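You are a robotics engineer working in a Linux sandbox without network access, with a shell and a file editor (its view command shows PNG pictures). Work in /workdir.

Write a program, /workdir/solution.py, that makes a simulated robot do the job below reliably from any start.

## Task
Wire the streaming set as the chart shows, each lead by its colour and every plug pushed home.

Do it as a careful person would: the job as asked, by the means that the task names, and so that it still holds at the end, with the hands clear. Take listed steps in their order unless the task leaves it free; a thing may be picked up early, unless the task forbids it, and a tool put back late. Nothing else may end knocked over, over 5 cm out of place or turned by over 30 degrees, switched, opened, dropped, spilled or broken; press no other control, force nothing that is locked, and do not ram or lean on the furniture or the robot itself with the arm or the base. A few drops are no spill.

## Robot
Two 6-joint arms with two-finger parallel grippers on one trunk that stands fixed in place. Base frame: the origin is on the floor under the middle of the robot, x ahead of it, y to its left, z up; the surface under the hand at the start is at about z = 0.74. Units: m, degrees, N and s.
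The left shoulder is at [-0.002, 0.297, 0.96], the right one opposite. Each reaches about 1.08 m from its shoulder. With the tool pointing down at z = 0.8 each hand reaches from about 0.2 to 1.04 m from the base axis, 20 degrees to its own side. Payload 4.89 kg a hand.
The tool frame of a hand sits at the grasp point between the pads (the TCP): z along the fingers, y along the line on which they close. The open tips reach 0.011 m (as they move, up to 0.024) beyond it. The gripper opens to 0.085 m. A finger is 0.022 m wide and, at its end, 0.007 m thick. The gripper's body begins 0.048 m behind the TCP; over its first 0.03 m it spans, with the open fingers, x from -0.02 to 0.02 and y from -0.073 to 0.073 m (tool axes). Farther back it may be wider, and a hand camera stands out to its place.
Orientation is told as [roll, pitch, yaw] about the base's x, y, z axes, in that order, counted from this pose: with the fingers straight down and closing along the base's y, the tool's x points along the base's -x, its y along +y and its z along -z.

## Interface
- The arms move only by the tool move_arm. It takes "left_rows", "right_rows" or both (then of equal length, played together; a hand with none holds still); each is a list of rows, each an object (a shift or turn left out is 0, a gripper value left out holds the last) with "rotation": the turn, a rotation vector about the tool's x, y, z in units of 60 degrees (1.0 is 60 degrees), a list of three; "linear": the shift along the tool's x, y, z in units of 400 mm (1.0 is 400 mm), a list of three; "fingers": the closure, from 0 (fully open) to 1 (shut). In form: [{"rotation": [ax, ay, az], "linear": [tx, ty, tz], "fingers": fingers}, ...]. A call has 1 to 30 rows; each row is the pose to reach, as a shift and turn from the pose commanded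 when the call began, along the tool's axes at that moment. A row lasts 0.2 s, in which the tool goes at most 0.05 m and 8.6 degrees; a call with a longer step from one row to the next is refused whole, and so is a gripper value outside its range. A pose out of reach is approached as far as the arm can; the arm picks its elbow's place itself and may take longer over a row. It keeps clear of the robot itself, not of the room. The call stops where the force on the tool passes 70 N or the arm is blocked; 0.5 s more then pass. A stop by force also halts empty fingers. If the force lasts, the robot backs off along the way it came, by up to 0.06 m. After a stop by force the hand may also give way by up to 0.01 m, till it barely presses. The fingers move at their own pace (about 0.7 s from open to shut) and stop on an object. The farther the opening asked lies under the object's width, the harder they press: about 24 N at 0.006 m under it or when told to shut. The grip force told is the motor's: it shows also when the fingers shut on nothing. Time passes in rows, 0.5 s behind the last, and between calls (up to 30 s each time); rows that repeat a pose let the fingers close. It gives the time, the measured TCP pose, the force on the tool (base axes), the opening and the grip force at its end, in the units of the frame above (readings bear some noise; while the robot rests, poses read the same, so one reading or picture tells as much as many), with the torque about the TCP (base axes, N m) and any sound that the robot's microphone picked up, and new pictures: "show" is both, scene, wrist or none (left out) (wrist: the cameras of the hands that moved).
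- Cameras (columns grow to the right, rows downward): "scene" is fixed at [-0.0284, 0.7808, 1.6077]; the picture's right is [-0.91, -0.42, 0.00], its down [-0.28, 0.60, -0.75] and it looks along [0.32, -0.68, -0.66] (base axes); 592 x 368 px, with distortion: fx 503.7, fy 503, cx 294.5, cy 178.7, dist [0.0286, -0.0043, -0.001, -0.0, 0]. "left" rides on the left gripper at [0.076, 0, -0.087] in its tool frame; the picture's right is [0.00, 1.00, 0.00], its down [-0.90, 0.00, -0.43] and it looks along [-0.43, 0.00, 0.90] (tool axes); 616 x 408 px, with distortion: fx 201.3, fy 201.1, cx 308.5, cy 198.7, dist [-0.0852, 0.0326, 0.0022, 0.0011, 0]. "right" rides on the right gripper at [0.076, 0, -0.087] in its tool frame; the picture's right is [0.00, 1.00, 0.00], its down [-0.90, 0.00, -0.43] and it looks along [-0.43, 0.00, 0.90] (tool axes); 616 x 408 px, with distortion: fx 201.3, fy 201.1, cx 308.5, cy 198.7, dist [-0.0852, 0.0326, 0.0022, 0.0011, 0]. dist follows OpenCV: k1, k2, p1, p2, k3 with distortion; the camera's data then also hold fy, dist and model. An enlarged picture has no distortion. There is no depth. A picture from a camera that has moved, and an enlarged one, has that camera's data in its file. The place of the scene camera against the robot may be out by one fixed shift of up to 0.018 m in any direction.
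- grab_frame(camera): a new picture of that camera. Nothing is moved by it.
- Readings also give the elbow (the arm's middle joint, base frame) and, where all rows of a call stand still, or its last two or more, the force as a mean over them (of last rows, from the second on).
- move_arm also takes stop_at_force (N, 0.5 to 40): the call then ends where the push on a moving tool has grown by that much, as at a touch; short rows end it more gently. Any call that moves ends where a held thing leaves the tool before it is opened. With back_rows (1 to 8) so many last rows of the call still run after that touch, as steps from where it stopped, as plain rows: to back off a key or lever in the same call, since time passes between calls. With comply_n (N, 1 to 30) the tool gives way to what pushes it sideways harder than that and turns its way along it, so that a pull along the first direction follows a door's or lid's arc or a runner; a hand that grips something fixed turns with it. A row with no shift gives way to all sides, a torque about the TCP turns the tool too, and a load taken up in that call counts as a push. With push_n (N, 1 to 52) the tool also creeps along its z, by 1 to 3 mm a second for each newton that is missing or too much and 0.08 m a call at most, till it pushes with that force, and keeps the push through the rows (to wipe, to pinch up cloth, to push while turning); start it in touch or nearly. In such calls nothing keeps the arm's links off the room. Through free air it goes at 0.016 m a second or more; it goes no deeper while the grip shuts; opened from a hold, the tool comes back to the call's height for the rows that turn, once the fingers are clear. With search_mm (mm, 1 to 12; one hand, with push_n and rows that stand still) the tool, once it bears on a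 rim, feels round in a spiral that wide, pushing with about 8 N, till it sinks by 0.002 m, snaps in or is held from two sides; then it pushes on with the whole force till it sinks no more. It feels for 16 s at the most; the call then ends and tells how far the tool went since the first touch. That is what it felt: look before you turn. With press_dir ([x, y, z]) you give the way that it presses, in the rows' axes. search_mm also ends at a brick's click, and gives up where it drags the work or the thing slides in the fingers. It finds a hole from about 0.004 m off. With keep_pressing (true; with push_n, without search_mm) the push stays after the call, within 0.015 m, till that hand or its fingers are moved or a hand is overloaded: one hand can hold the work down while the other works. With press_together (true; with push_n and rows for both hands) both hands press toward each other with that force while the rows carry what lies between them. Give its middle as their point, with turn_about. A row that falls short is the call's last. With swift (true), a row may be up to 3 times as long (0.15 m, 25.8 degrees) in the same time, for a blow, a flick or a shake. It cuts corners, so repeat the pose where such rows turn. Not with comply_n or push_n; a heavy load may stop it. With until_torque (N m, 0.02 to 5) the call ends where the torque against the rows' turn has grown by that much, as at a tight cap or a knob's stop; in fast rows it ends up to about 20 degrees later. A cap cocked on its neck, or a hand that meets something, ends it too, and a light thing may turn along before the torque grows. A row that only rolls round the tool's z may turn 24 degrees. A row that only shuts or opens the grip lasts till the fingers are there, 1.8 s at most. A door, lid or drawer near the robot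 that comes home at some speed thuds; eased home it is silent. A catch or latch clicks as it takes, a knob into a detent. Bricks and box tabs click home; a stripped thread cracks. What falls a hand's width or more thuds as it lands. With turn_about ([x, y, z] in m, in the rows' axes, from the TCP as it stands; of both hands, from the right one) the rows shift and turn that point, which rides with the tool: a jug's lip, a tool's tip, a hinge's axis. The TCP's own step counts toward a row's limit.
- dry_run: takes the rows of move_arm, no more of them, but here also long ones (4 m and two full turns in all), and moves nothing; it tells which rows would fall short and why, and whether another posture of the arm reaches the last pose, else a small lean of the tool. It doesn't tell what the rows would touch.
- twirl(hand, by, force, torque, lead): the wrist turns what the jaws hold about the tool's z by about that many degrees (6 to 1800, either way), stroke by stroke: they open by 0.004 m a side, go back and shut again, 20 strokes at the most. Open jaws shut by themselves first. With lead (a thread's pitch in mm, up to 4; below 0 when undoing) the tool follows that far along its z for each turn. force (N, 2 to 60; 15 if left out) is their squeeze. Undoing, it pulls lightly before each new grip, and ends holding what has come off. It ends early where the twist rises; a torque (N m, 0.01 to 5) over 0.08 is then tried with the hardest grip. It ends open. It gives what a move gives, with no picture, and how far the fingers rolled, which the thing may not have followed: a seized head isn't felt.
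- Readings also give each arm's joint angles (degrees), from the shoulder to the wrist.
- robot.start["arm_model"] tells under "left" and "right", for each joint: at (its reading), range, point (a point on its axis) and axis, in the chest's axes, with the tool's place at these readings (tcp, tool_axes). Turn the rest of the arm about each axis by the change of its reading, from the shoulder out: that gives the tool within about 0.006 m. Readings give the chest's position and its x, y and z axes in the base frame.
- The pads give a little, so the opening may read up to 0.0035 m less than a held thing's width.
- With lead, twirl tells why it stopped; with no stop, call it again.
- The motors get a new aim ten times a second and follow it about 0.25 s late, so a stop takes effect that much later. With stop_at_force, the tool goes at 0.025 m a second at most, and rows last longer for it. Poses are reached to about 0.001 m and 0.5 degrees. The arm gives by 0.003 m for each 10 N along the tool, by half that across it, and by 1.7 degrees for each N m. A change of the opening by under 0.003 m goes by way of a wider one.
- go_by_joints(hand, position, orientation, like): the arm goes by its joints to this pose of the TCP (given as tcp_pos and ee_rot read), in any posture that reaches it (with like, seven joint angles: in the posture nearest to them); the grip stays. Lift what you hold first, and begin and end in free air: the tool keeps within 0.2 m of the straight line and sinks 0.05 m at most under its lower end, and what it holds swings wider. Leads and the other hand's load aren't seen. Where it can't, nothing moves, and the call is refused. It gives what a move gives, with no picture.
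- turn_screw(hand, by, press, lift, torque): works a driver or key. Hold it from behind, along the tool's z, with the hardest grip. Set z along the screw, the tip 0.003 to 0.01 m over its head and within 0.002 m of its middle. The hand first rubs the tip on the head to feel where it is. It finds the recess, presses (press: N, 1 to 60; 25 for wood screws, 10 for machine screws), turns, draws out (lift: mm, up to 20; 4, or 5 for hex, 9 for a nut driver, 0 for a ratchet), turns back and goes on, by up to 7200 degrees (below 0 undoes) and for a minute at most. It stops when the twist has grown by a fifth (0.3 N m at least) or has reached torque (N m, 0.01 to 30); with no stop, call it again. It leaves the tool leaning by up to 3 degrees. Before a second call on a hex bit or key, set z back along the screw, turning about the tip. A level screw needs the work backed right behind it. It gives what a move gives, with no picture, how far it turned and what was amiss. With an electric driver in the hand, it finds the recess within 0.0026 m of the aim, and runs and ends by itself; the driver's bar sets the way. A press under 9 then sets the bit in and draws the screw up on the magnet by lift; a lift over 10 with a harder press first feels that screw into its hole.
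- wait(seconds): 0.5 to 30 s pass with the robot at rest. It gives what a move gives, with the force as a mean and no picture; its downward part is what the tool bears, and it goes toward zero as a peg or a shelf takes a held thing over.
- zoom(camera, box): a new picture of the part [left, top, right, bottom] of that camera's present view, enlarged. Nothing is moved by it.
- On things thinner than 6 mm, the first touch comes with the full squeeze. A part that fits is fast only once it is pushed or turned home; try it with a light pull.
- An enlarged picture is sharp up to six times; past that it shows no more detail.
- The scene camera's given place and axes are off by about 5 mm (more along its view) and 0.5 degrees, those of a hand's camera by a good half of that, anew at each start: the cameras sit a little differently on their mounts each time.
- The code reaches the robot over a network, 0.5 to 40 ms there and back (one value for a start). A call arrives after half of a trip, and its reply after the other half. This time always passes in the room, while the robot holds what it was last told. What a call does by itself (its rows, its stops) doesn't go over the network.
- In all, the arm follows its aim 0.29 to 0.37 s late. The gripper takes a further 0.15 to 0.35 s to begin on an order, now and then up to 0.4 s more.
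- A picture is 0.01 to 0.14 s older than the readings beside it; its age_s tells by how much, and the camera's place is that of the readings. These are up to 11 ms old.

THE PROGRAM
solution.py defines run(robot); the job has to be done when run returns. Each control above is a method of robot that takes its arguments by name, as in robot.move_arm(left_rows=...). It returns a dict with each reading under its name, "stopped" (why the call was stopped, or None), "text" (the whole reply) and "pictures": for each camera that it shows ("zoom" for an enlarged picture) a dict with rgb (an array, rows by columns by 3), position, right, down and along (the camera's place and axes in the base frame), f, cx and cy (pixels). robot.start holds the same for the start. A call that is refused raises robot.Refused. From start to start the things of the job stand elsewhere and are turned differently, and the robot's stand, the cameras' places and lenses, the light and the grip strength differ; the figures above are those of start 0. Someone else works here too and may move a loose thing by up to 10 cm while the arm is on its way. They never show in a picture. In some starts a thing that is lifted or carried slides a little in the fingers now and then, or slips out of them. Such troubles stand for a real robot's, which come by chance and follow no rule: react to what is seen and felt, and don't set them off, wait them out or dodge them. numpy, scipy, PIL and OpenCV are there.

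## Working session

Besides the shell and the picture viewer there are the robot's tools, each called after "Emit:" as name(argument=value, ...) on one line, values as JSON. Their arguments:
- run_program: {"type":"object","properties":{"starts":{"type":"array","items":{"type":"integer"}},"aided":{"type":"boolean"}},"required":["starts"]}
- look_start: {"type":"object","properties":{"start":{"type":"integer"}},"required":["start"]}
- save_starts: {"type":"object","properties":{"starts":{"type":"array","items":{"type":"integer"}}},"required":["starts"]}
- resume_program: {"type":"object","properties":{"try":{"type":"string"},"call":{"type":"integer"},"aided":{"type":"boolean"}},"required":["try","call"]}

Start 0 reads:
time_s: 0.0
left_tcp_pos: [0.5602, 0.0203, 1.0794]
left_ee_rot: [0.0, 0.0, 0.0]
left_force: [-0.1, 0.4, -0.6]
left_torque: [0.01, -0.01, 0.05]
left_finger_gap: 0.0856
left_finger_force: 0.0
left_joint angles: [26.6, 18.7, 0.0, 77.3, 96.0, 90.0, 26.6]
left_elbow: [0.1782, 0.3555, 1.3629]
right_tcp_pos: [0.5315, -0.5179, 1.0379]
right_ee_rot: [0.0, 0.0, 0.0]
right_force: [-0.3, -0.1, 0.1]
right_torque: [0.02, 0.01, 0.0]
right_finger_gap: 0.0851
right_finger_force: 0.1
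right_joint angles: [-27.9, -2.1, 0.0, 107.6, 105.5, 90.0, -27.9]
right_elbow: [0.0498, -0.408, 1.3847]
chest position: [-0.0001, -0.0, 0.9599]
chest axes: [[1.0, 0.0004, 0.0], [-0.0004, 1.0, 0.0], [0.0, 0.0, 1.0]]
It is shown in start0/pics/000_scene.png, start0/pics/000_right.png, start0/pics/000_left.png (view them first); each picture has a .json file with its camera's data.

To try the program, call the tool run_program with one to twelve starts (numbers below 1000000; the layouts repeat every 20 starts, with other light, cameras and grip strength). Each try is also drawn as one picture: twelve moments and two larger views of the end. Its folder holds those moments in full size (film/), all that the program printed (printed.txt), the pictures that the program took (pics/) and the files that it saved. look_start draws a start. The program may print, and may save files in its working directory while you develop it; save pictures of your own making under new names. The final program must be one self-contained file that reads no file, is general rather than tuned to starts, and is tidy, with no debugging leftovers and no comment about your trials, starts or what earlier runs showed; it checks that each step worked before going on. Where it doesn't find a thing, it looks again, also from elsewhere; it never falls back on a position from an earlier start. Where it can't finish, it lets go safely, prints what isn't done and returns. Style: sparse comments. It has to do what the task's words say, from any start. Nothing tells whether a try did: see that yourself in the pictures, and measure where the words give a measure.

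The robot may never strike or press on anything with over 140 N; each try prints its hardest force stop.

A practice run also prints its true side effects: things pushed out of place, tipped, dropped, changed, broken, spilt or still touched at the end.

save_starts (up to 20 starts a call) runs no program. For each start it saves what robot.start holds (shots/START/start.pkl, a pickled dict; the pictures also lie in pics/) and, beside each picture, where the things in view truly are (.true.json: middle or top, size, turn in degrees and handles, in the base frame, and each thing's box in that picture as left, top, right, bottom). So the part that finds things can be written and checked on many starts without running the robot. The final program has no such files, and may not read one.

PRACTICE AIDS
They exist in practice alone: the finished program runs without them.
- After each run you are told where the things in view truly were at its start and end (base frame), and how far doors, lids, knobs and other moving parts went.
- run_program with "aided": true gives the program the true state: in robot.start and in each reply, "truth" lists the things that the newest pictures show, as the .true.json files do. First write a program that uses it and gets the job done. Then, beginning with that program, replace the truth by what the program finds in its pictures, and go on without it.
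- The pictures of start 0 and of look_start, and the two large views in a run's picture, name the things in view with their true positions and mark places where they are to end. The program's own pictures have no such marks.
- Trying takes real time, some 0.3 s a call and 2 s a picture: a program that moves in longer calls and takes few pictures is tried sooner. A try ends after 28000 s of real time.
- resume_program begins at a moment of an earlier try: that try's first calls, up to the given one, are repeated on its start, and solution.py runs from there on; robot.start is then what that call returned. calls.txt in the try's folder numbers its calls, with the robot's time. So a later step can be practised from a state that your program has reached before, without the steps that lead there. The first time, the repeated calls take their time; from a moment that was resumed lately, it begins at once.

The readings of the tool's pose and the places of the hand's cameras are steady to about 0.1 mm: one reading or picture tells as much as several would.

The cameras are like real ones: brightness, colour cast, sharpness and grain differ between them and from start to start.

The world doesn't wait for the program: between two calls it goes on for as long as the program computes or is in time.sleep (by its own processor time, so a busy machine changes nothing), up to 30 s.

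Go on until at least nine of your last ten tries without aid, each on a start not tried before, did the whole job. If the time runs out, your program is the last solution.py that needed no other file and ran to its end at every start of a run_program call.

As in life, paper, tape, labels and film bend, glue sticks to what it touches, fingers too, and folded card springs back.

```bash
cd /workdir; ls -laR . | head -50; nproc; free -g; python3 -c "import sys,cv2,numpy,scipy;print(sys.version,cv2.__version__,numpy.__version__,scipy.__version__)"; cat start0/pics/*.json
```

```text
.:
total 16
drwxr-xr-x  4 agent agent 4096 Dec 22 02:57 .
drwxr-xr-x 22 root  root  4096 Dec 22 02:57 ..
drwxr-xr-x  2 agent agent 4096 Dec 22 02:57 pics
drwxr-xr-x  3 agent agent 4096 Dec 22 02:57 start0

./pics:
total 8
drwxr-xr-x 2 agent agent 4096 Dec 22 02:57 .
drwxr-xr-x 4 agent agent 4096 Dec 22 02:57 ..

./start0:
total 12
drwxr-xr-x 3 agent agent 4096 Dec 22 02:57 .
drwxr-xr-x 4 agent agent 4096 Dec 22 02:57 ..
drwxr-xr-x 2 agent agent 4096 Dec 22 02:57 pics

./start0/pics:
total 1040
drwxr-xr-x 2 agent agent   4096 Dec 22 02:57 .
drwxr-xr-x 3 agent agent   4096 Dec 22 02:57 ..
-rw-r--r-- 1 agent agent    273 Jan  1  1970 000_left.json
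-rw-r--r-- 1 agent agent 356172 Jan  1  1970 000_left.png
-rw-r--r-- 1 agent agent    273 Jan  1  1970 000_right.json
-rw-r--r-- 1 agent agent 343793 Jan  1  1970 000_right.png
-rw-r--r-- 1 agent agent    275 Jan  1  1970 000_scene.json
-rw-r--r-- 1 agent agent 343357 Jan  1  1970 000_scene.png
2
               total        used        free      shared  buff/cache   available
Mem:               3           0           3           0           0           3
Swap:              0           0           0
3.13.15 (main, Aug  5 2026, 12:25:43) [GCC 15.3.0] 4.12.0 2.3.5 1.16.1
{"position": [0.4844, 0.0198, 1.1654], "right": [-0.0016, 1.0, 0.0002], "down": [0.9025, 0.0013, 0.4306], "along": [0.4306, 0.0009, -0.9025], "f": 201.3, "cx": 308.5, "cy": 198.7, "fy": 201.1, "dist": [-0.0852, 0.0326, 0.0022, 0.0011, 0], "model": "radial", "age_s": 0.049}{"position": [0.4549, -0.517, 1.1243], "right": [-0.0018, 1.0, 0.0003], "down": [0.9022, 0.0014, 0.4313], "along": [0.4313, 0.0011, -0.9022], "f": 201.3, "cx": 308.5, "cy": 198.7, "fy": 201.1, "dist": [-0.0852, 0.0326, 0.0022, 0.0011, 0], "model": "radial", "age_s": 0.023}{"position": [-0.0284, 0.7808, 1.6077], "right": [-0.9076, -0.4198, 0.0], "down": [-0.2767, 0.5983, -0.752], "along": [0.3157, -0.6825, -0.6592], "f": 503.7, "cx": 294.5, "cy": 178.7, "fy": 503.0, "dist": [0.0286, -0.0043, -0.001, -0.0, 0], "model": "radial", "age_s": 0.058}
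```

View /workdir/start0/pics/000_scene.png

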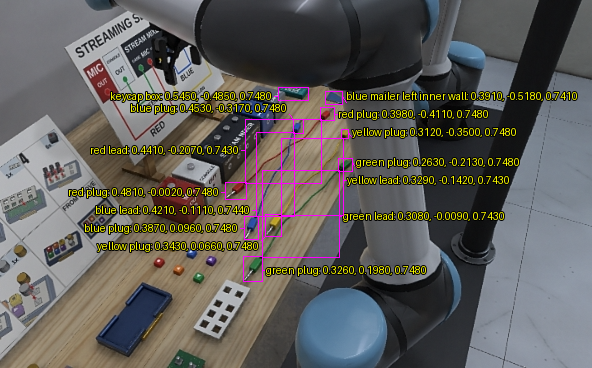

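View /workdir/start0/pics/000_right.png

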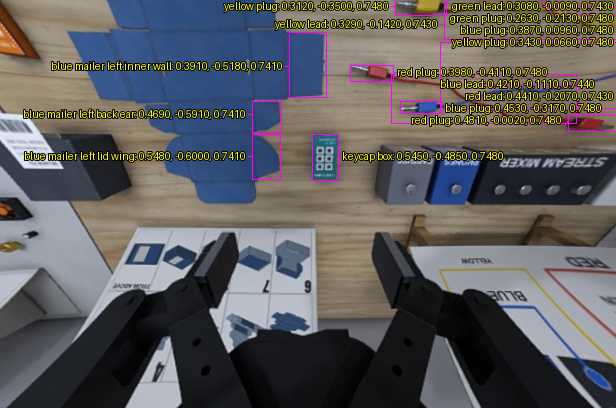

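View /workdir/start0/pics/000_left.png

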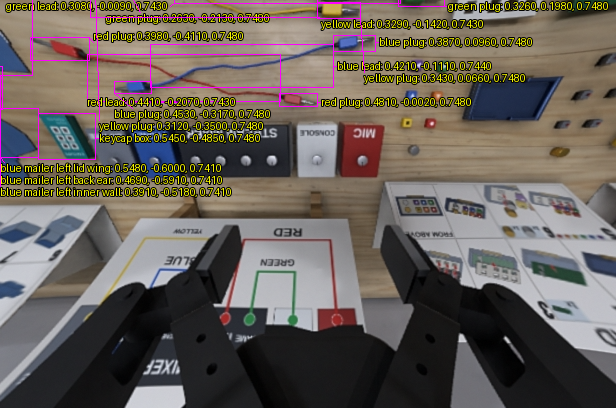

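Emit:
save_starts(starts=[0,1,2,3,4,5,6,7,8,9,10,11,12,13,14,15,16,17,18,19])

```text
shots/0: start.pkl, pics/000_scene.true.json, pics/000_right.true.json, pics/000_left.true.json
shots/1: start.pkl, pics/000_scene.true.json, pics/000_right.true.json, pics/000_left.true.json
shots/2: start.pkl, pics/000_scene.true.json, pics/000_right.true.json, pics/000_left.true.json
shots/3: start.pkl, pics/000_scene.true.json, pics/000_right.true.json, pics/000_left.true.json
shots/4: start.pkl, pics/000_scene.true.json, pics/000_right.true.json, pics/000_left.true.json
shots/5: start.pkl, pics/000_scene.true.json, pics/000_right.true.json, pics/000_left.true.json
shots/6: start.pkl, pics/000_scene.true.json, pics/000_right.true.json, pics/000_left.true.json
shots/7: start.pkl, pics/000_scene.true.json, pics/000_right.true.json, pics/000_left.true.json
shots/8: start.pkl, pics/000_scene.true.json, pics/000_right.true.json, pics/000_left.true.json
shots/9: start.pkl, pics/000_scene.true.json, pics/000_right.true.json, pics/000_left.true.json
shots/10: start.pkl, pics/000_scene.true.json, pics/000_right.true.json, pics/000_left.true.json
shots/11: start.pkl, pics/000_scene.true.json, pics/000_right.true.json, pics/000_left.true.json
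shots/12: start.pkl, pics/000_scene.true.json, pics/000_right.true.json, pics/000_left.true.json
shots/13: start.pkl, pics/000_scene.true.json, pics/000_right.true.json, pics/000_left.true.json
shots/14: start.pkl, pics/000_scene.true.json, pics/000_right.true.json, pics/000_left.true.json
shots/15: start.pkl, pics/000_scene.true.json, pics/000_right.true.json, pics/000_left.true.json
shots/16: start.pkl, pics/000_scene.true.json, pics/000_right.true.json, pics/000_left.true.json
shots/17: start.pkl, pics/000_scene.true.json, pics/000_right.true.json, pics/000_left.true.json
shots/18: start.pkl, pics/000_scene.true.json, pics/000_right.true.json, pics/000_left.true.json
shots/19: start.pkl, pics/000_scene.true.json, pics/000_right.true.json, pics/000_left.true.json
```

Emit:
look_start(start=1)

```text
time_s: 0.0
left_tcp_pos: [0.6089, 0.2425, 1.1169]
left_ee_rot: [0.0, 0.0, 0.0]
left_force: [0.0, 0.0, 0.4]
left_torque: [-0.01, -0.01, 0.0]
left_finger_gap: 0.0855
left_finger_force: 0.0
left_joint angles: [4.5, 9.4, 0.0, 83.6, 93.0, 90.0, 4.5]
left_elbow: [0.129, 0.4084, 1.3786]
right_tcp_pos: [0.5453, -0.239, 1.0794]
right_ee_rot: [0.0, 0.0, 0.0]
right_force: [-0.5, -0.2, -0.1]
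right_torque: [0.01, -0.02, -0.03]
right_finger_gap: 0.0852
right_finger_force: 0.1
right_joint angles: [5.5, 1.8, 0.0, 97.5, 99.3, 90.0, 5.5]
right_elbow: [0.0754, -0.4128, 1.3834]
chest position: [-0.0, -0.0, 0.9599]
chest axes: [[1.0, 0.0, 0.0], [0.0, 1.0, 0.0], [0.0, 0.0, 1.0]]
pictures: runs/002_start1/pics/000_scene.png, runs/002_start1/pics/000_right.png, runs/002_start1/pics/000_left.png
```

```bash
cd /workdir; ls -la shots/0 shots/0/pics; cat shots/0/pics/000_scene.true.json; echo; cat shots/0/pics/000_left.true.json; echo; python3 -c "
import pickle
d=pickle.load(open('shots/0/start.pkl','rb'))
for k,v in d.items():
    if k=='pictures':
        for kk,vv in v.items(): print(kk,{a:(b if a!='rgb' else b.shape) for a,b in vv.items()})
    else: print(k,':',repr(v))
"
```

```text
shots/0:
total 2128
drwxr-xr-x  3 agent agent    4096 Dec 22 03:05 .
drwxr-xr-x 22 agent agent    4096 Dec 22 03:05 ..
drwxr-xr-x  2 agent agent    4096 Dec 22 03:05 pics
-rw-r--r--  1 agent agent 2166478 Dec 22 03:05 start.pkl

shots/0/pics:
total 1008
drwxr-xr-x 2 agent agent   4096 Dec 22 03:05 .
drwxr-xr-x 3 agent agent   4096 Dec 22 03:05 ..
-rw-r--r-- 1 agent agent    273 Jan  1  1970 000_left.json
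-rw-r--r-- 1 agent agent 336187 Jan  1  1970 000_left.png
-rw-r--r-- 1 agent agent   3139 Jan  1  1970 000_left.true.json
-rw-r--r-- 1 agent agent    273 Jan  1  1970 000_right.json
-rw-r--r-- 1 agent agent 326983 Jan  1  1970 000_right.png
-rw-r--r-- 1 agent agent   3127 Jan  1  1970 000_right.true.json
-rw-r--r-- 1 agent agent    275 Jan  1  1970 000_scene.json
-rw-r--r-- 1 agent agent 329978 Jan  1  1970 000_scene.png
-rw-r--r-- 1 agent agent   3109 Jan  1  1970 000_scene.true.json
{"time_s": 0.0, "things": [{"name": "red lead", "centre": [0.441, -0.207, 0.743], "corners": [[0.405, -0.378, 0.748], [0.405, -0.378, 0.748], [0.475, -0.035, 0.748], [0.475, -0.035, 0.748]], "top_z": 0.748, "box": [245, 119, 321, 183]}, {"name": "red plug", "centre": [0.481, -0.002, 0.748], "size": [0.016, 0.016, 0.072], "yaw": 110.0, "tilt": 90, "foot_top_z": [0.74, 0.756], "box": [225, 182, 246, 199]}, {"name": "red plug", "centre": [0.398, -0.411, 0.748], "size": [0.016, 0.016, 0.072], "yaw": 94.0, "tilt": 90, "foot_top_z": [0.74, 0.756], "box": [320, 107, 334, 120]}, {"name": "green lead", "centre": [0.308, -0.009, 0.743], "corners": [[0.273, -0.181, 0.748], [0.273, -0.181, 0.748], [0.324, 0.164, 0.748], [0.324, 0.164, 0.748]], "top_z": 0.748, "box": [262, 170, 339, 257]}, {"name": "green plug", "centre": [0.326, 0.198, 0.748], "size": [0.016, 0.016, 0.072], "yaw": 95.0, "tilt": 90, "foot_top_z": [0.74, 0.756], "box": [243, 256, 262, 281]}, {"name": "green plug", "centre": [0.263, -0.213, 0.748], "size": [0.016, 0.016, 0.072], "yaw": 103.0, "tilt": 90, "foot_top_z": [0.74, 0.756], "box": [338, 158, 352, 171]}, {"name": "blue lead", "centre": [0.421, -0.111, 0.744], "corners": [[0.392, 0.062, 0.748], [0.45, -0.283, 0.749], [0.45, -0.283, 0.749], [0.392, 0.062, 0.748]], "top_z": 0.749, "box":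 [256, 132, 294, 216]}, {"name": "blue plug", "centre": [0.387, 0.096, 0.748], "size": [0.016, 0.016, 0.072], "yaw": 132.0, "tilt": 90, "foot_top_z": [0.74, 0.756], "box": [244, 216, 258, 239]}, {"name": "blue plug", "centre": [0.453, -0.317, 0.748], "size": [0.016, 0.016, 0.072], "yaw": 96.0, "tilt": 89, "foot_top_z": [0.74, 0.757], "box": [293, 119, 303, 133]}, {"name": "yellow lead", "centre": [0.329, -0.142, 0.743], "corners": [[0.313, -0.316, 0.748], [0.313, -0.316, 0.748], [0.342, 0.032, 0.748], [0.342, 0.032, 0.748]], "top_z": 0.748, "box": [281, 138, 343, 215]}, {"name": "yellow plug", "centre": [0.343, 0.066, 0.748], "size": [0.016, 0.016, 0.072], "yaw": 81.0, "tilt": 90, "foot_top_z": [0.74, 0.756], "box": [265, 214, 281, 236]}, {"name": "yellow plug", "centre": [0.312, -0.35, 0.748], "size": [0.016, 0.016, 0.072], "yaw": 125.0, "tilt": 90, "foot_top_z": [0.74, 0.756], "box": [341, 129, 348, 138]}, {"name": "keycap box", "centre": [0.545, -0.485, 0.748], "size": [0.046, 0.086, 0.017], "yaw": -90.0, "tilt": 0, "foot_top_z": [0.74, 0.757], "box": [278, 87, 308, 100]}, {"name": "blue mailer left lid wing", "centre": [0.548, -0.6, 0.741], "handles": [[0.558, -0.581, 0.741]], "moves": "turns", "axis": [1.0, 0.0, 0.0], "pivot": [0.546, -0.621, 0.741], "now": 0.0, "shut_open": [90.0, 0.0]}, {"name": "blue mailer left back ear", "centre": [0.469, -0.591, 0.741], "handles": [[0.465, -0.574, 0.741]], "moves": "turns", "axis": [1.0, 0.0, 0.0], "pivot": [0.471, -0.613, 0.741], "now": 0.0, "shut_open": [90.0, 0.0]}, {"name": "blue mailer left inner wall", "centre": [0.391, -0.518, 0.741], "handles": [[0.391, -0.498, 0.741]], "moves": "turns", "axis": [1.0, 0.0, 0.0], "pivot": [0.391, -0.546, 0.741], "now": -0.0, "shut_open": [90.0, 0.0], "box": [325, 91, 342, 104]}]}
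{"time_s": 0.0, "things": [{"name": "red lead", "centre": [0.441, -0.207, 0.743], "corners": [[0.405, -0.378, 0.748], [0.405, -0.378, 0.748], [0.475, -0.035, 0.748], [0.475, -0.035, 0.748]], "top_z": 0.748, "box": [87, 54, 280, 101]}, {"name": "red plug", "centre": [0.481, -0.002, 0.748], "size": [0.016, 0.016, 0.072], "yaw": 110.0, "tilt": 90, "foot_top_z": [0.74, 0.756], "box": [279, 93, 317, 106]}, {"name": "red plug", "centre": [0.398, -0.411, 0.748], "size": [0.016, 0.016, 0.072], "yaw": 94.0, "tilt": 90, "foot_top_z": [0.74, 0.756], "box": [30, 37, 89, 60]}, {"name": "green lead", "centre": [0.308, -0.009, 0.743], "corners": [[0.273, -0.181, 0.748], [0.273, -0.181, 0.748], [0.324, 0.164, 0.748], [0.324, 0.164, 0.748]], "top_z": 0.748, "box": [174, -59, 400, 3]}, {"name": "green plug", "centre": [0.326, 0.198, 0.748], "size": [0.016, 0.016, 0.072], "yaw": 95.0, "tilt": 90, "foot_top_z": [0.74, 0.756], "box": [398, -13, 444, 6]}, {"name": "green plug", "centre": [0.263, -0.213, 0.748], "size": [0.016, 0.016, 0.072], "yaw": 103.0, "tilt": 90, "foot_top_z": [0.74, 0.756], "box": [106, -102, 175, -49]}, {"name": "blue lead", "centre": [0.421, -0.111, 0.744], "corners": [[0.392, 0.062, 0.748], [0.45, -0.283, 0.749], [0.45, -0.283, 0.749], [0.392, 0.062, 0.748]], "top_z": 0.749, "box": [150, 44, 333, 87]}, {"name": "blue plug", "centre": [0.387, 0.096, 0.748], "size": [0.016, 0.016, 0.072], "yaw": 132.0, "tilt": 90, "foot_top_z": [0.74, 0.756], "box": [333, 35, 375, 51]}, {"name": "blue plug", "centre": [0.453, -0.317, 0.748], "size": [0.016, 0.016, 0.072], "yaw": 96.0, "tilt": 89, "foot_top_z": [0.74, 0.757], "box": [114, 81, 151, 93]}, {"name": "yellow lead", "centre": [0.329, -0.142, 0.743], "corners": [[0.313, -0.316, 0.748], [0.313, -0.316, 0.748], [0.342, 0.032, 0.748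], [0.342, 0.032, 0.748]], "top_z": 0.748, "box": [90, -25, 317, 17]}, {"name": "yellow plug", "centre": [0.343, 0.066, 0.748], "size": [0.016, 0.016, 0.072], "yaw": 81.0, "tilt": 90, "foot_top_z": [0.74, 0.756], "box": [317, 2, 360, 18]}, {"name": "yellow plug", "centre": [0.312, -0.35, 0.748], "size": [0.016, 0.016, 0.072], "yaw": 125.0, "tilt": 90, "foot_top_z": [0.74, 0.756], "box": [21, -51, 95, -12]}, {"name": "keycap box", "centre": [0.545, -0.485, 0.748], "size": [0.046, 0.086, 0.017], "yaw": -90.0, "tilt": 0, "foot_top_z": [0.74, 0.757], "box": [38, 113, 95, 159]}, {"name": "blue mailer left lid wing", "centre": [0.548, -0.6, 0.741], "handles": [[0.558, -0.581, 0.741]], "moves": "turns", "axis": [1.0, 0.0, 0.0], "pivot": [0.546, -0.621, 0.741], "now": 0.0, "shut_open": [90.0, 0.0], "box": [-30, 108, 38, 157]}, {"name": "blue mailer left back ear", "centre": [0.469, -0.591, 0.741], "handles": [[0.465, -0.574, 0.741]], "moves": "turns", "axis": [1.0, 0.0, 0.0], "pivot": [0.471, -0.613, 0.741], "now": 0.0, "shut_open": [90.0, 0.0], "box": [-70, 66, 2, 109]}, {"name": "blue mailer left inner wall", "centre": [0.391, -0.518, 0.741], "handles": [[0.391, -0.498, 0.741]], "moves": "turns", "axis": [1.0, 0.0, 0.0], "pivot": [0.391, -0.546, 0.741], "now": -0.0, "shut_open": [90.0, 0.0], "box": [-113, -35, 32, 75]}]}
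stopped : None
text : 'time_s: 0.0\nleft_tcp_pos: [0.5602, 0.0203, 1.0794]\nleft_ee_rot: [0.0, 0.0, 0.0]\nleft_force: [-0.1, 0.4, -0.6]\nleft_torque: [0.01, -0.01, 0.05]\nleft_finger_gap: 0.0856\nleft_finger_force: 0.0\nleft_joint angles: [26.6, 18.7, 0.0, 77.3, 96.0, 90.0, 26.6]\nleft_elbow: [0.1782, 0.3555, 1.3629]\nright_tcp_pos: [0.5315, -0.5179, 1.0379]\nright_ee_rot: [0.0, 0.0, 0.0]\nright_force: [-0.3, -0.1, 0.1]\nright_torque: [0.02, 0.01, 0.0]\nright_finger_gap: 0.0851\nright_finger_force: 0.1\nright_joint angles: [-27.9, -2.1, 0.0, 107.6, 105.5, 90.0, -27.9]\nright_elbow: [0.0498, -0.408, 1.3847]\nchest position: [-0.0001, -0.0, 0.9599]\nchest axes: [[1.0, 0.0004, 0.0], [-0.0004, 1.0, 0.0], [0.0, 0.0, 1.0]]'
time_s : 0.0
left_tcp_pos : [0.5602, 0.0203, 1.0794]
left_ee_rot : [0.0, 0.0, 0.0]
left_force : [-0.1, 0.4, -0.6]
left_torque : [0.01, -0.01, 0.05]
left_finger_gap : 0.0856
left_finger_force : 0.0
left_joint angles : [26.6, 18.7, 0.0, 77.3, 96.0, 90.0, 26.6]
left_elbow : [0.1782, 0.3555, 1.3629]
right_tcp_pos : [0.5315, -0.5179, 1.0379]
right_ee_rot : [0.0, 0.0, 0.0]
right_force : [-0.3, -0.1, 0.1]
right_torque : [0.02, 0.01, 0.0]
right_finger_gap : 0.0851
right_finger_force : 0.1
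right_joint angles : [-27.9, -2.1, 0.0, 107.6, 105.5, 90.0, -27.9]
right_elbow : [0.0498, -0.408, 1.3847]
chest position : [-0.0001, -0.0, 0.9599]
chest axes : [[1.0, 0.0004, 0.0], [-0.0004, 1.0, 0.0], [0.0, 0.0, 1.0]]
scene {'position': array([-0.0284,  0.7808,  1.6077]), 'right': array([-0.9076, -0.4198,  0.    ]), 'down': array([-0.2767,  0.5983, -0.752 ]), 'along': array([ 0.3157, -0.6825, -0.6592]), 'f': 503.7, 'cx': 294.5, 'cy': 178.7, 'fy': 503.0, 'dist': array([ 0.0286, -0.0043, -0.001 , -0.    ,  0.    ]), 'model': 'radial', 'age_s': 0.058, 'rgb': (368, 592, 3)}
right {'position': array([ 0.4549, -0.517 ,  1.1243]), 'right': array([-1.8e-03,  1.0e+00,  3.0e-04]), 'down': array([0.9022, 0.0014, 0.4313]), 'along': array([ 0.4313,  0.0011, -0.9022]), 'f': 201.3, 'cx': 308.5, 'cy': 198.7, 'fy': 201.1, 'dist': array([-0.0852,  0.0326,  0.0022,  0.0011,  0.    ]), 'model': 'radial', 'age_s': 0.023, 'rgb': (408, 616, 3)}
left {'position': array([0.4844, 0.0198, 1.1654]), 'right': array([-1.6e-03,  1.0e+00,  2.0e-04]), 'down': array([0.9025, 0.0013, 0.4306]), 'along': array([ 4.306e-01,  9.000e-04, -9.025e-01]), 'f': 201.3, 'cx': 308.5, 'cy': 198.7, 'fy': 201.1, 'dist': array([-0.0852,  0.0326,  0.0022,  0.0011,  0.    ]), 'model': 'radial', 'age_s': 0.049, 'rgb': (408, 616, 3)}
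arm_model : {'left': {'at': [26.58, 18.73, 0.0, 77.28, 96.0, 89.99, 26.6], 'range': [[-170.0, 170.0], [-95.0, 112.0], [0.0, 0.0], [2.0, 164.0], [-66.0, 273.0], [-170.0, 170.0], [-175.0, 175.0]], 'point': [[0.06, 0.42, 0.0], [-0.0017, 0.2966, 0.0], [-0.0017, 0.2966, 0.0], [0.1789, 0.3527, 0.4025], [0.5276, 0.1783, 0.3615], [0.4708, 0.0647, 0.3615], [0.5602, 0.0199, 0.2615]], 'axis': [[0.0, 0.0, -1.0], [0.4474, 0.8943, 0.0], [0.0, 0.0, 0.0], [0.4474, 0.8943, 0.0], [-0.4474, -0.8943, 0.0], [0.8943, -0.4474, 0.0], [0.0001, 0.0001, 1.0]], 'slides': [False, False, False, False, False, False, False], 'tcp': [0.5602, 0.0199, 0.1194], 'tool_axes': [[-1.0, -0.0004, 0.0001], [-0.0004, 1.0, -0.0001], [-0.0001, -0.0001, -1.0]]}, 'right': {'at': [-27.93, -2.12, 0.0, 107.62, 105.53, 89.98, -27.94], 'range': [[-170.0, 170.0], [-95.0, 112.0], [0.0, 0.0], [2.0, 164.0], [-66.0, 273.0], [-170.0, 170.0], [-175.0, 175.0]], 'point': [[0.06, -0.42, 0.0], [0.1246, -0.2981, 0.0], [0.1246, -0.2981, 0.0], [0.0494, -0.4065, 0.4247], [0.3832, -0.5834, 0.3199], [0.4426, -0.4712, 0.3199], [0.5311, -0.518, 0.22]], 'axis': [[0.0, 0.0, 1.0], [0.4683, 0.8836, 0.0], [0.0, 0.0, 0.0], [0.4683, 0.8836, 0.0], [-0.4683, -0.8836, 0.0], [-0.8836, 0.4683, -0.0005], [0.0006, 0.0, -1.0]], 'slides': [False, False, False, False, False, False, False], 'tcp': [0.5312, -0.518, 0.0779], 'tool_axes': [[-1.0, -0.0002, -0.0006], [-0.0002, 1.0, 0.0], [0.0006, 0.0, -1.0]]}}
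```

View /workdir/runs/002_start1/pics/000_scene.png

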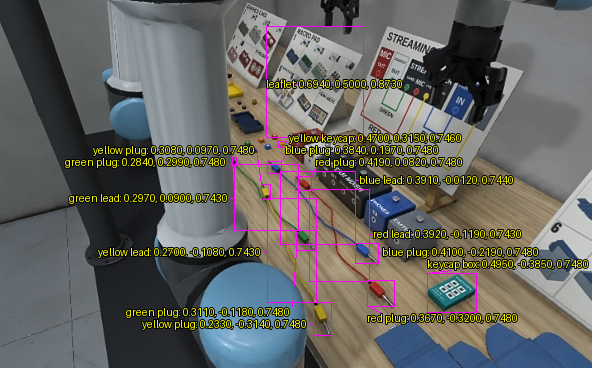

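```bash
cd /workdir; mkdir -p v; cat > mont.py <<'E'
import sys,cv2,numpy as np
def mont(files,out,cols=3,scale=1.0,labels=None):
    ims=[cv2.imread(f) if isinstance(f,str) else f for f in files]
    h=max(i.shape[0] for i in ims);w=max(i.shape[1] for i in ims)
    rows=(len(ims)+cols-1)//cols
    M=np.zeros((rows*h,cols*w,3),np.uint8)
    for k,i in enumerate(ims):
        i=i.copy()
        lab=labels[k] if labels else (files[k][-30:] if isinstance(files[k],str) else str(k))
        cv2.putText(i,lab,(3,i.shape[0]-6),0,0.45,(0,255,255),1)
        M[k//cols*h:k//cols*h+i.shape[0],k%cols*w:k%cols*w+i.shape[1]]=i
    if scale!=1: M=cv2.resize(M,None,fx=scale,fy=scale,interpolation=cv2.INTER_AREA if scale<1 else cv2.INTER_CUBIC)
    cv2.imwrite(out,M)
if __name__=='__main__':
    mont(sys.argv[4:],sys.argv[1],int(sys.argv[2]),float(sys.argv[3]))
E
python3 mont.py v/s0.png 3 1 shots/{0,1,2,3,4,5,6,7,8}/pics/000_scene.png
python3 mont.py v/s1.png 3 1 shots/{9,10,11,12,13,14,15,16,17,18,19}/pics/000_scene.png
python3 - <<'E'
import pickle,json,numpy as np
for s in range(20):
    d=pickle.load(open(f'/workdir/shots/{s}/start.pkl','rb'))
    print(s,d['left_tcp_pos'],d['right_tcp_pos'],d['chest position'],d['chest axes'][0],d['pictures']['scene']['position'], d['pictures']['scene']['f'],d['pictures']['left']['f'],d['pictures']['left']['rgb'].shape)
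    T={}
    for c in ['scene','left','right']:
        for t in json.load(open(f'/workdir/shots/{s}/pics/000_{c}.true.json'))['things']:
            T[(t['name'],tuple(t['centre']))]=t
    print('   ',[(k[0].split()[0],*k[1],t['yaw']) for k,t in T.items() if 'plug' in k[0]])
    print('   ',set(k[0] for k in T if 'plug' not in k[0] and 'lead' not in k[0]))
E
```

```text
0 [0.5602, 0.0203, 1.0794] [0.5315, -0.5179, 1.0379] [-0.0001, -0.0, 0.9599] [1.0, 0.0004, 0.0] [-0.0284  0.7808  1.6077] 503.7 201.3 (408, 616, 3)
    [('red', 0.481, -0.002, 0.748, 110.0), ('red', 0.398, -0.411, 0.748, 94.0), ('green', 0.326, 0.198, 0.748, 95.0), ('green', 0.263, -0.213, 0.748, 103.0), ('blue', 0.387, 0.096, 0.748, 132.0), ('blue', 0.453, -0.317, 0.748, 96.0), ('yellow', 0.343, 0.066, 0.748, 81.0), ('yellow', 0.312, -0.35, 0.748, 125.0)]
    {'blue mailer left lid wing', 'blue mailer left back ear', 'keycap box', 'blue mailer left inner wall'}
1 [0.6089, 0.2425, 1.1169] [0.5453, -0.239, 1.0794] [-0.0, -0.0, 0.9599] [1.0, 0.0, 0.0] [-0.0335 -0.6653  1.3782] 379.3 201.3 (408, 616, 3)
    [('red', 0.419, 0.082, 0.748, 88.0), ('red', 0.367, -0.32, 0.748, 83.0), ('green', 0.284, 0.299, 0.748, 107.0), ('green', 0.311, -0.118, 0.748, 116.0), ('blue', 0.384, 0.197, 0.748, 94.0), ('blue', 0.41, -0.219, 0.748, 98.0), ('yellow', 0.308, 0.097, 0.748, 76.0), ('yellow', 0.233, -0.314, 0.748, 109.0)]
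    {'silver knob', 'leaflet', 'keycap box', 'yellow keycap'}
2 [0.6181, 0.2602, 1.099] [0.5462, -0.1247, 1.0852] [0.0, 0.0001, 0.9599] [1.0, 0.0004, 0.0] [0.007  0.6489 1.2454] 482.3 201.3 (408, 616, 3)
    [('red', 0.434, 0.183, 0.748, 118.0), ('red', 0.43, -0.235, 0.748, 106.0), ('green', 0.355, 0.167, 0.748, 100.0), ('green', 0.352, -0.251, 0.748, 106.0), ('blue', 0.474, 0.291, 0.748, 94.0), ('blue', 0.464, -0.127, 0.748, 120.0), ('yellow', 0.394, 0.169, 0.748, 95.0), ('yellow', 0.393, -0.249, 0.748, 117.0)]
    {'silver knob', 'red keycap', 'blue keycap', 'yellow keycap'}
3 [0.6726, 0.1857, 1.0132] [0.6648, -0.3913, 1.0179] [-0.0002, -0.0, 0.9599] [1.0, 0.0, 0.0] [ 0.0176 -0.7421  1.4414] 473.2 201.3 (408, 616, 3)
    [('red', 0.345, 0.05, 0.748, 112.0), ('red', 0.292, -0.365, 0.748, 101.0), ('green', 0.22, -0.265, 0.748, 106.0), ('blue', 0.43, 0.048, 0.748, 90.0), ('blue', 0.375, -0.366, 0.748, 116.0), ('yellow', 0.345, 0.174, 0.748, 92.0), ('yellow', 0.358, -0.244, 0.748, 123.0)]
    {'silver knob', 'leaflet', 'keycap box', 'yellow keycap'}
4 [0.5494, 0.2356, 1.0335] [0.5939, -0.3142, 1.0142] [-0.0, 0.0001, 0.9602] [1.0, 0.0, 0.0] [ 0.2323 -0.1858  1.7642] 386.2 201.3 (408, 616, 3)
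    [('red', 0.332, 0.091, 0.748, 124.0), ('red', 0.377, -0.324, 0.748, 113.0), ('green', 0.291, 0.294, 0.748, 97.0), ('green', 0.257, -0.122, 0.748, 105.0), ('blue', 0.344, 0.241, 0.748, 102.0), ('blue', 0.388, -0.174, 0.748, 128.0), ('yellow', 0.282, 0.089, 0.748, 98.0), ('yellow', 0.265, -0.328, 0.748, 114.0)]
    {'silver knob', 'blue keycap', 'keycap box', 'yellow keycap'}
5 [0.6358, 0.333, 1.1215] [0.5254, -0.1948, 1.0674] [0.0, 0.0002, 0.9601] [1.0, 0.0, 0.0] [-0.004   0.7633  1.2534] 467.8 201.3 (408, 616, 3)
    [('red', 0.398, 0.257, 0.748, 117.0), ('red', 0.391, -0.161, 0.748, 106.0), ('green', 0.293, 0.283, 0.748, 100.0), ('green', 0.293, -0.135, 0.748, 107.0), ('blue', 0.45, 0.267, 0.748, 93.0), ('blue', 0.429, -0.15, 0.748, 119.0), ('yellow', 0.462, 0.168, 0.748, 97.0), ('yellow', 0.471, -0.25, 0.748, 119.0)]
    {'silver knob', 'leaflet', 'keycap box', 'blue mailer left inner wall'}
6 [0.5575, 0.0565, 1.0659] [0.5622, -0.4859, 1.1015] [0.0001, 0.0, 0.9599] [1.0, 0.0004, 0.0] [-0.0628 -0.9301  1.0906] 500.9 201.3 (408, 616, 3)
    [('red', 0.347, -0.013, 0.748, 121.0), ('red', 0.365, -0.431, 0.748, 109.0), ('green', 0.241, 0.077, 0.748, 101.0), ('green', 0.246, -0.341, 0.748, 108.0), ('blue', 0.388, 0.087, 0.748, 102.0), ('blue', 0.437, -0.328, 0.748, 129.0), ('yellow', 0.242, 0.183, 0.748, 101.0), ('yellow', 0.283, -0.233, 0.748, 123.0)]
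    {'silver knob', 'blue keycap', 'keycap box', 'yellow keycap'}
7 [0.5602, -0.0016, 1.0364] [0.5775, -0.5024, 1.0717] [0.0, -0.0001, 0.9601] [1.0, 0.0004, 0.0] [-0.0505 -0.9187  1.2188] 491.1 201.3 (408, 616, 3)
    [('red', 0.438, 0.056, 0.748, 117.0), ('red', 0.432, -0.362, 0.748, 106.0), ('green', 0.249, -0.343, 0.748, 110.0), ('blue', 0.349, 0.116, 0.748, 102.0), ('blue', 0.391, -0.3, 0.748, 128.0), ('yellow', 0.315, 0.018, 0.748, 100.0), ('yellow', 0.35, -0.399, 0.748, 122.0)]
    {'yellow keycap', 'leaflet', 'keycap box', 'blue mailer left back ear', 'blue mailer left lid wing'}
8 [0.5538, 0.0854, 1.0792] [0.4741, -0.4751, 1.0717] [-0.0002, -0.0, 0.96] [1.0, 0.0004, 0.0] [ 0.1536 -0.1268  1.7417] 343.2 201.3 (408, 616, 3)
    [('red', 0.345, 0.065, 0.748, 117.0), ('red', 0.335, -0.353, 0.748, 105.0), ('green', 0.235, 0.01, 0.748, 101.0), ('green', 0.246, -0.405, 0.748, 21.0), ('blue', 0.39, 0.036, 0.748, 98.0), ('blue', 0.408, -0.382, 0.748, 124.0), ('yellow', 0.263, 0.145, 0.748, 108.0), ('yellow', 0.265, -0.273, 0.748, 89.0)]
    {'blue mailer left lid wing', 'blue mailer left back ear', 'keycap box', 'blue mailer left inner wall'}
9 [0.642, 0.0793, 1.0118] [0.5546, -0.3472, 1.1088] [-0.0, -0.0, 0.96] [1.0, 0.0004, 0.0] [ 0.2138 -0.771   1.3706] 413.4 201.3 (408, 616, 3)
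    [('red', 0.371, 0.05, 0.748, 117.0), ('red', 0.336, -0.364, 0.748, 110.0), ('green', 0.233, 0.166, 0.748, 100.0), ('green', 0.234, -0.252, 0.748, 107.0), ('blue', 0.405, 0.179, 0.748, 96.0), ('blue', 0.386, -0.238, 0.748, 122.0), ('yellow', 0.32, 0.218, 0.748, 144.0), ('yellow', 0.302, -0.2, 0.748, 107.0)]
    {'silver knob', 'blue keycap', 'keycap box', 'yellow keycap'}
10 [0.5273, 0.1905, 1.0835] [0.6287, -0.4146, 1.1158] [0.0002, -0.0001, 0.9601] [1.0, 0.0, 0.0] [ 0.0704 -0.7526  1.3671] 467.3 201.3 (408, 616, 3)
    [('red', 0.437, 0.133, 0.748, 118.0), ('red', 0.437, -0.285, 0.748, 107.0), ('green', 0.356, 0.239, 0.748, 55.0), ('green', 0.328, -0.177, 0.748, 107.0), ('blue', 0.534, 0.161, 0.748, 92.0), ('blue', 0.504, -0.256, 0.748, 118.0), ('yellow', 0.337, 0.092, 0.748, 104.0), ('yellow', 0.373, -0.324, 0.748, -120.0)]
    {'purple keycap', 'orange keycap', 'blue keycap', 'yellow keycap'}
11 [0.5652, 0.2719, 1.1075] [0.5669, -0.2946, 1.0597] [0.0, 0.0001, 0.9599] [1.0, 0.0, 0.0] [ 0.0155 -0.7261  1.1557] 451.2 201.3 (408, 616, 3)
    [('red', 0.4, 0.199, 0.748, 119.0), ('red', 0.403, -0.219, 0.748, 107.0), ('green', 0.296, 0.273, 0.748, 148.0), ('green', 0.331, -0.145, 0.748, 95.0), ('blue', 0.463, 0.119, 0.748, 98.0), ('blue', 0.48, -0.299, 0.748, 124.0), ('yellow', 0.344, 0.131, 0.748, 85.0), ('yellow', 0.3, -0.285, 0.748, -175.0)]
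    {'silver knob', 'red keycap', 'keycap box', 'yellow keycap'}
12 [0.5678, 0.1944, 1.1141] [0.5819, -0.2943, 1.0827] [-0.0, -0.0001, 0.96] [1.0, 0.0, 0.0] [ 0.0755 -0.7754  1.1597] 484.4 201.3 (408, 616, 3)
    [('red', 0.535, 0.17, 0.748, 119.0), ('red', 0.539, -0.248, 0.748, 107.0), ('green', 0.34, 0.142, 0.748, 103.0), ('green', 0.359, -0.276, 0.748, 109.0), ('blue', 0.464, 0.096, 0.748, 97.0), ('blue', 0.473, -0.322, 0.748, 123.0), ('yellow', 0.415, 0.117, 0.748, 97.0), ('yellow', 0.426, -0.301, 0.748, 119.0)]
    {'silver knob', 'blue keycap', 'keycap box', 'yellow keycap'}
13 [0.6317, 0.172, 1.0179] [0.6582, -0.3841, 1.0268] [0.0001, 0.0002, 0.9599] [1.0, 0.0, 0.0] [ 0.1239 -0.7791  1.4442] 474.1 201.3 (408, 616, 3)
    [('red', 0.345, 0.051, 0.748, 130.0), ('red', 0.431, -0.358, 0.748, 119.0), ('green', 0.236, 0.129, 0.748, 98.0), ('green', 0.222, -0.289, 0.748, 105.0), ('blue', 0.399, 0.149, 0.748, 100.0), ('blue', 0.432, -0.267, 0.748, 126.0), ('yellow', 0.291, 0.19, 0.748, 97.0), ('yellow', 0.306, -0.227, 0.748, 119.0)]
    {'silver knob', 'leaflet', 'keycap box', 'yellow keycap'}
14 [0.544, 0.1356, 1.0842] [0.6784, -0.3939, 1.0801] [-0.0, 0.0002, 0.9599] [1.0, 0.0, 0.0] [ 0.0056 -0.6854  1.4076] 500.1 201.3 (408, 616, 3)
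    [('red', 0.438, 0.109, 0.748, 118.0), ('red', 0.436, -0.309, 0.748, 106.0), ('green', 0.33, 0.07, 0.748, 99.0), ('green', 0.321, -0.348, 0.748, 105.0), ('blue', 0.487, 0.201, 0.748, 102.0), ('blue', 0.532, -0.214, 0.748, 128.0), ('yellow', 0.405, 0.099, 0.748, 95.0), ('yellow', 0.404, -0.319, 0.748, 117.0)]
    {'purple keycap', 'blue keycap', 'keycap box', 'yellow keycap'}
15 [0.5911, 0.2856, 1.1135] [0.6225, -0.3477, 1.119] [-0.0, 0.0, 0.9599] [1.0, 0.0, 0.0] [0.0014 0.7254 1.2623] 442.4 201.3 (408, 616, 3)
    [('red', 0.397, 0.209, 0.748, 141.0), ('red', 0.491, -0.199, 0.748, 123.0), ('green', 0.271, 0.166, 0.748, 101.0), ('green', 0.278, -0.252, 0.748, 108.0), ('blue', 0.464, 0.119, 0.748, 99.0), ('blue', 0.392, -0.288, 0.748, 78.0), ('yellow', 0.323, 0.273, 0.748, 96.0), ('yellow', 0.326, -0.144, 0.748, 118.0)]
    {'silver knob', 'red keycap', 'keycap box', 'yellow keycap'}
16 [0.5522, 0.0954, 1.0438] [0.5972, -0.472, 1.0946] [-0.0, 0.0002, 0.96] [1.0, 0.0, 0.0] [ 0.029  -0.9249  1.1002] 483.4 201.3 (408, 616, 3)
    [('red', 0.402, 0.021, 0.748, 118.0), ('red', 0.399, -0.397, 0.748, 106.0), ('green', 0.301, -0.004, 0.748, 97.0), ('green', 0.28, -0.421, 0.748, 104.0), ('blue', 0.399, 0.151, 0.748, 107.0), ('blue', 0.48, -0.259, 0.748, 133.0), ('yellow', 0.35, 0.109, 0.748, 96.0), ('yellow', 0.359, -0.309, 0.748, 119.0)]
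    {'silver knob', 'red keycap', 'blue keycap', 'yellow keycap'}
17 [0.5404, 0.1485, 1.0757] [0.6439, -0.2488, 1.034] [-0.0001, 0.0001, 0.9601] [1.0, 0.0, 0.0] [ 0.2631 -0.2164  1.7335] 420.8 201.3 (408, 616, 3)
    [('red', 0.48, 0.218, 0.748, 118.0), ('red', 0.477, -0.2, 0.748, 106.0), ('green', 0.298, 0.18, 0.748, 98.0), ('green', 0.282, -0.238, 0.748, 104.0), ('blue', 0.442, 0.092, 0.748, 97.0), ('blue', 0.45, -0.326, 0.748, 123.0), ('yellow', 0.395, 0.205, 0.748, 97.0), ('yellow', 0.41, -0.213, 0.748, 119.0)]
    {'silver knob', 'blue keycap', 'keycap box', 'yellow keycap'}
18 [0.6287, 0.3723, 1.0605] [0.5431, -0.1388, 1.0994] [0.0, 0.0, 0.96] [1.0, 0.0, 0.0] [0.069  0.7967 1.1088] 485.2 201.3 (408, 616, 3)
    [('red', 0.435, 0.245, 0.748, 119.0), ('red', 0.439, -0.173, 0.748, 107.0), ('green', 0.362, 0.189, 0.748, 97.0), ('green', 0.336, -0.228, 0.748, 103.0), ('blue', 0.509, 0.242, 0.748, 93.0), ('blue', 0.489, -0.175, 0.748, 119.0), ('yellow', 0.37, 0.305, 0.748, 97.0), ('yellow', 0.385, -0.112, 0.748, 120.0)]
    {'silver knob', 'red keycap', 'blue keycap', 'yellow keycap'}
19 [0.6356, 0.3511, 1.1029] [0.5542, -0.0845, 1.0562] [-0.0001, -0.0001, 0.96] [1.0, 0.0, 0.0] [0.11   0.8025 1.0494] 471.1 201.3 (408, 616, 3)
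    [('red', 0.591, 0.258, 0.748, 118.0), ('red', 0.592, -0.16, 0.748, 107.0), ('green', 0.391, 0.317, 0.748, 101.0), ('green', 0.395, -0.101, 0.748, 107.0), ('blue', 0.544, 0.206, 0.748, 90.0), ('blue', 0.504, -0.21, 0.748, 116.0), ('yellow', 0.447, 0.375, 0.748, 97.0), ('yellow', 0.46, -0.043, 0.748, 119.0)]
    {'silver knob', 'red keycap', 'blue keycap', 'yellow keycap'}
```

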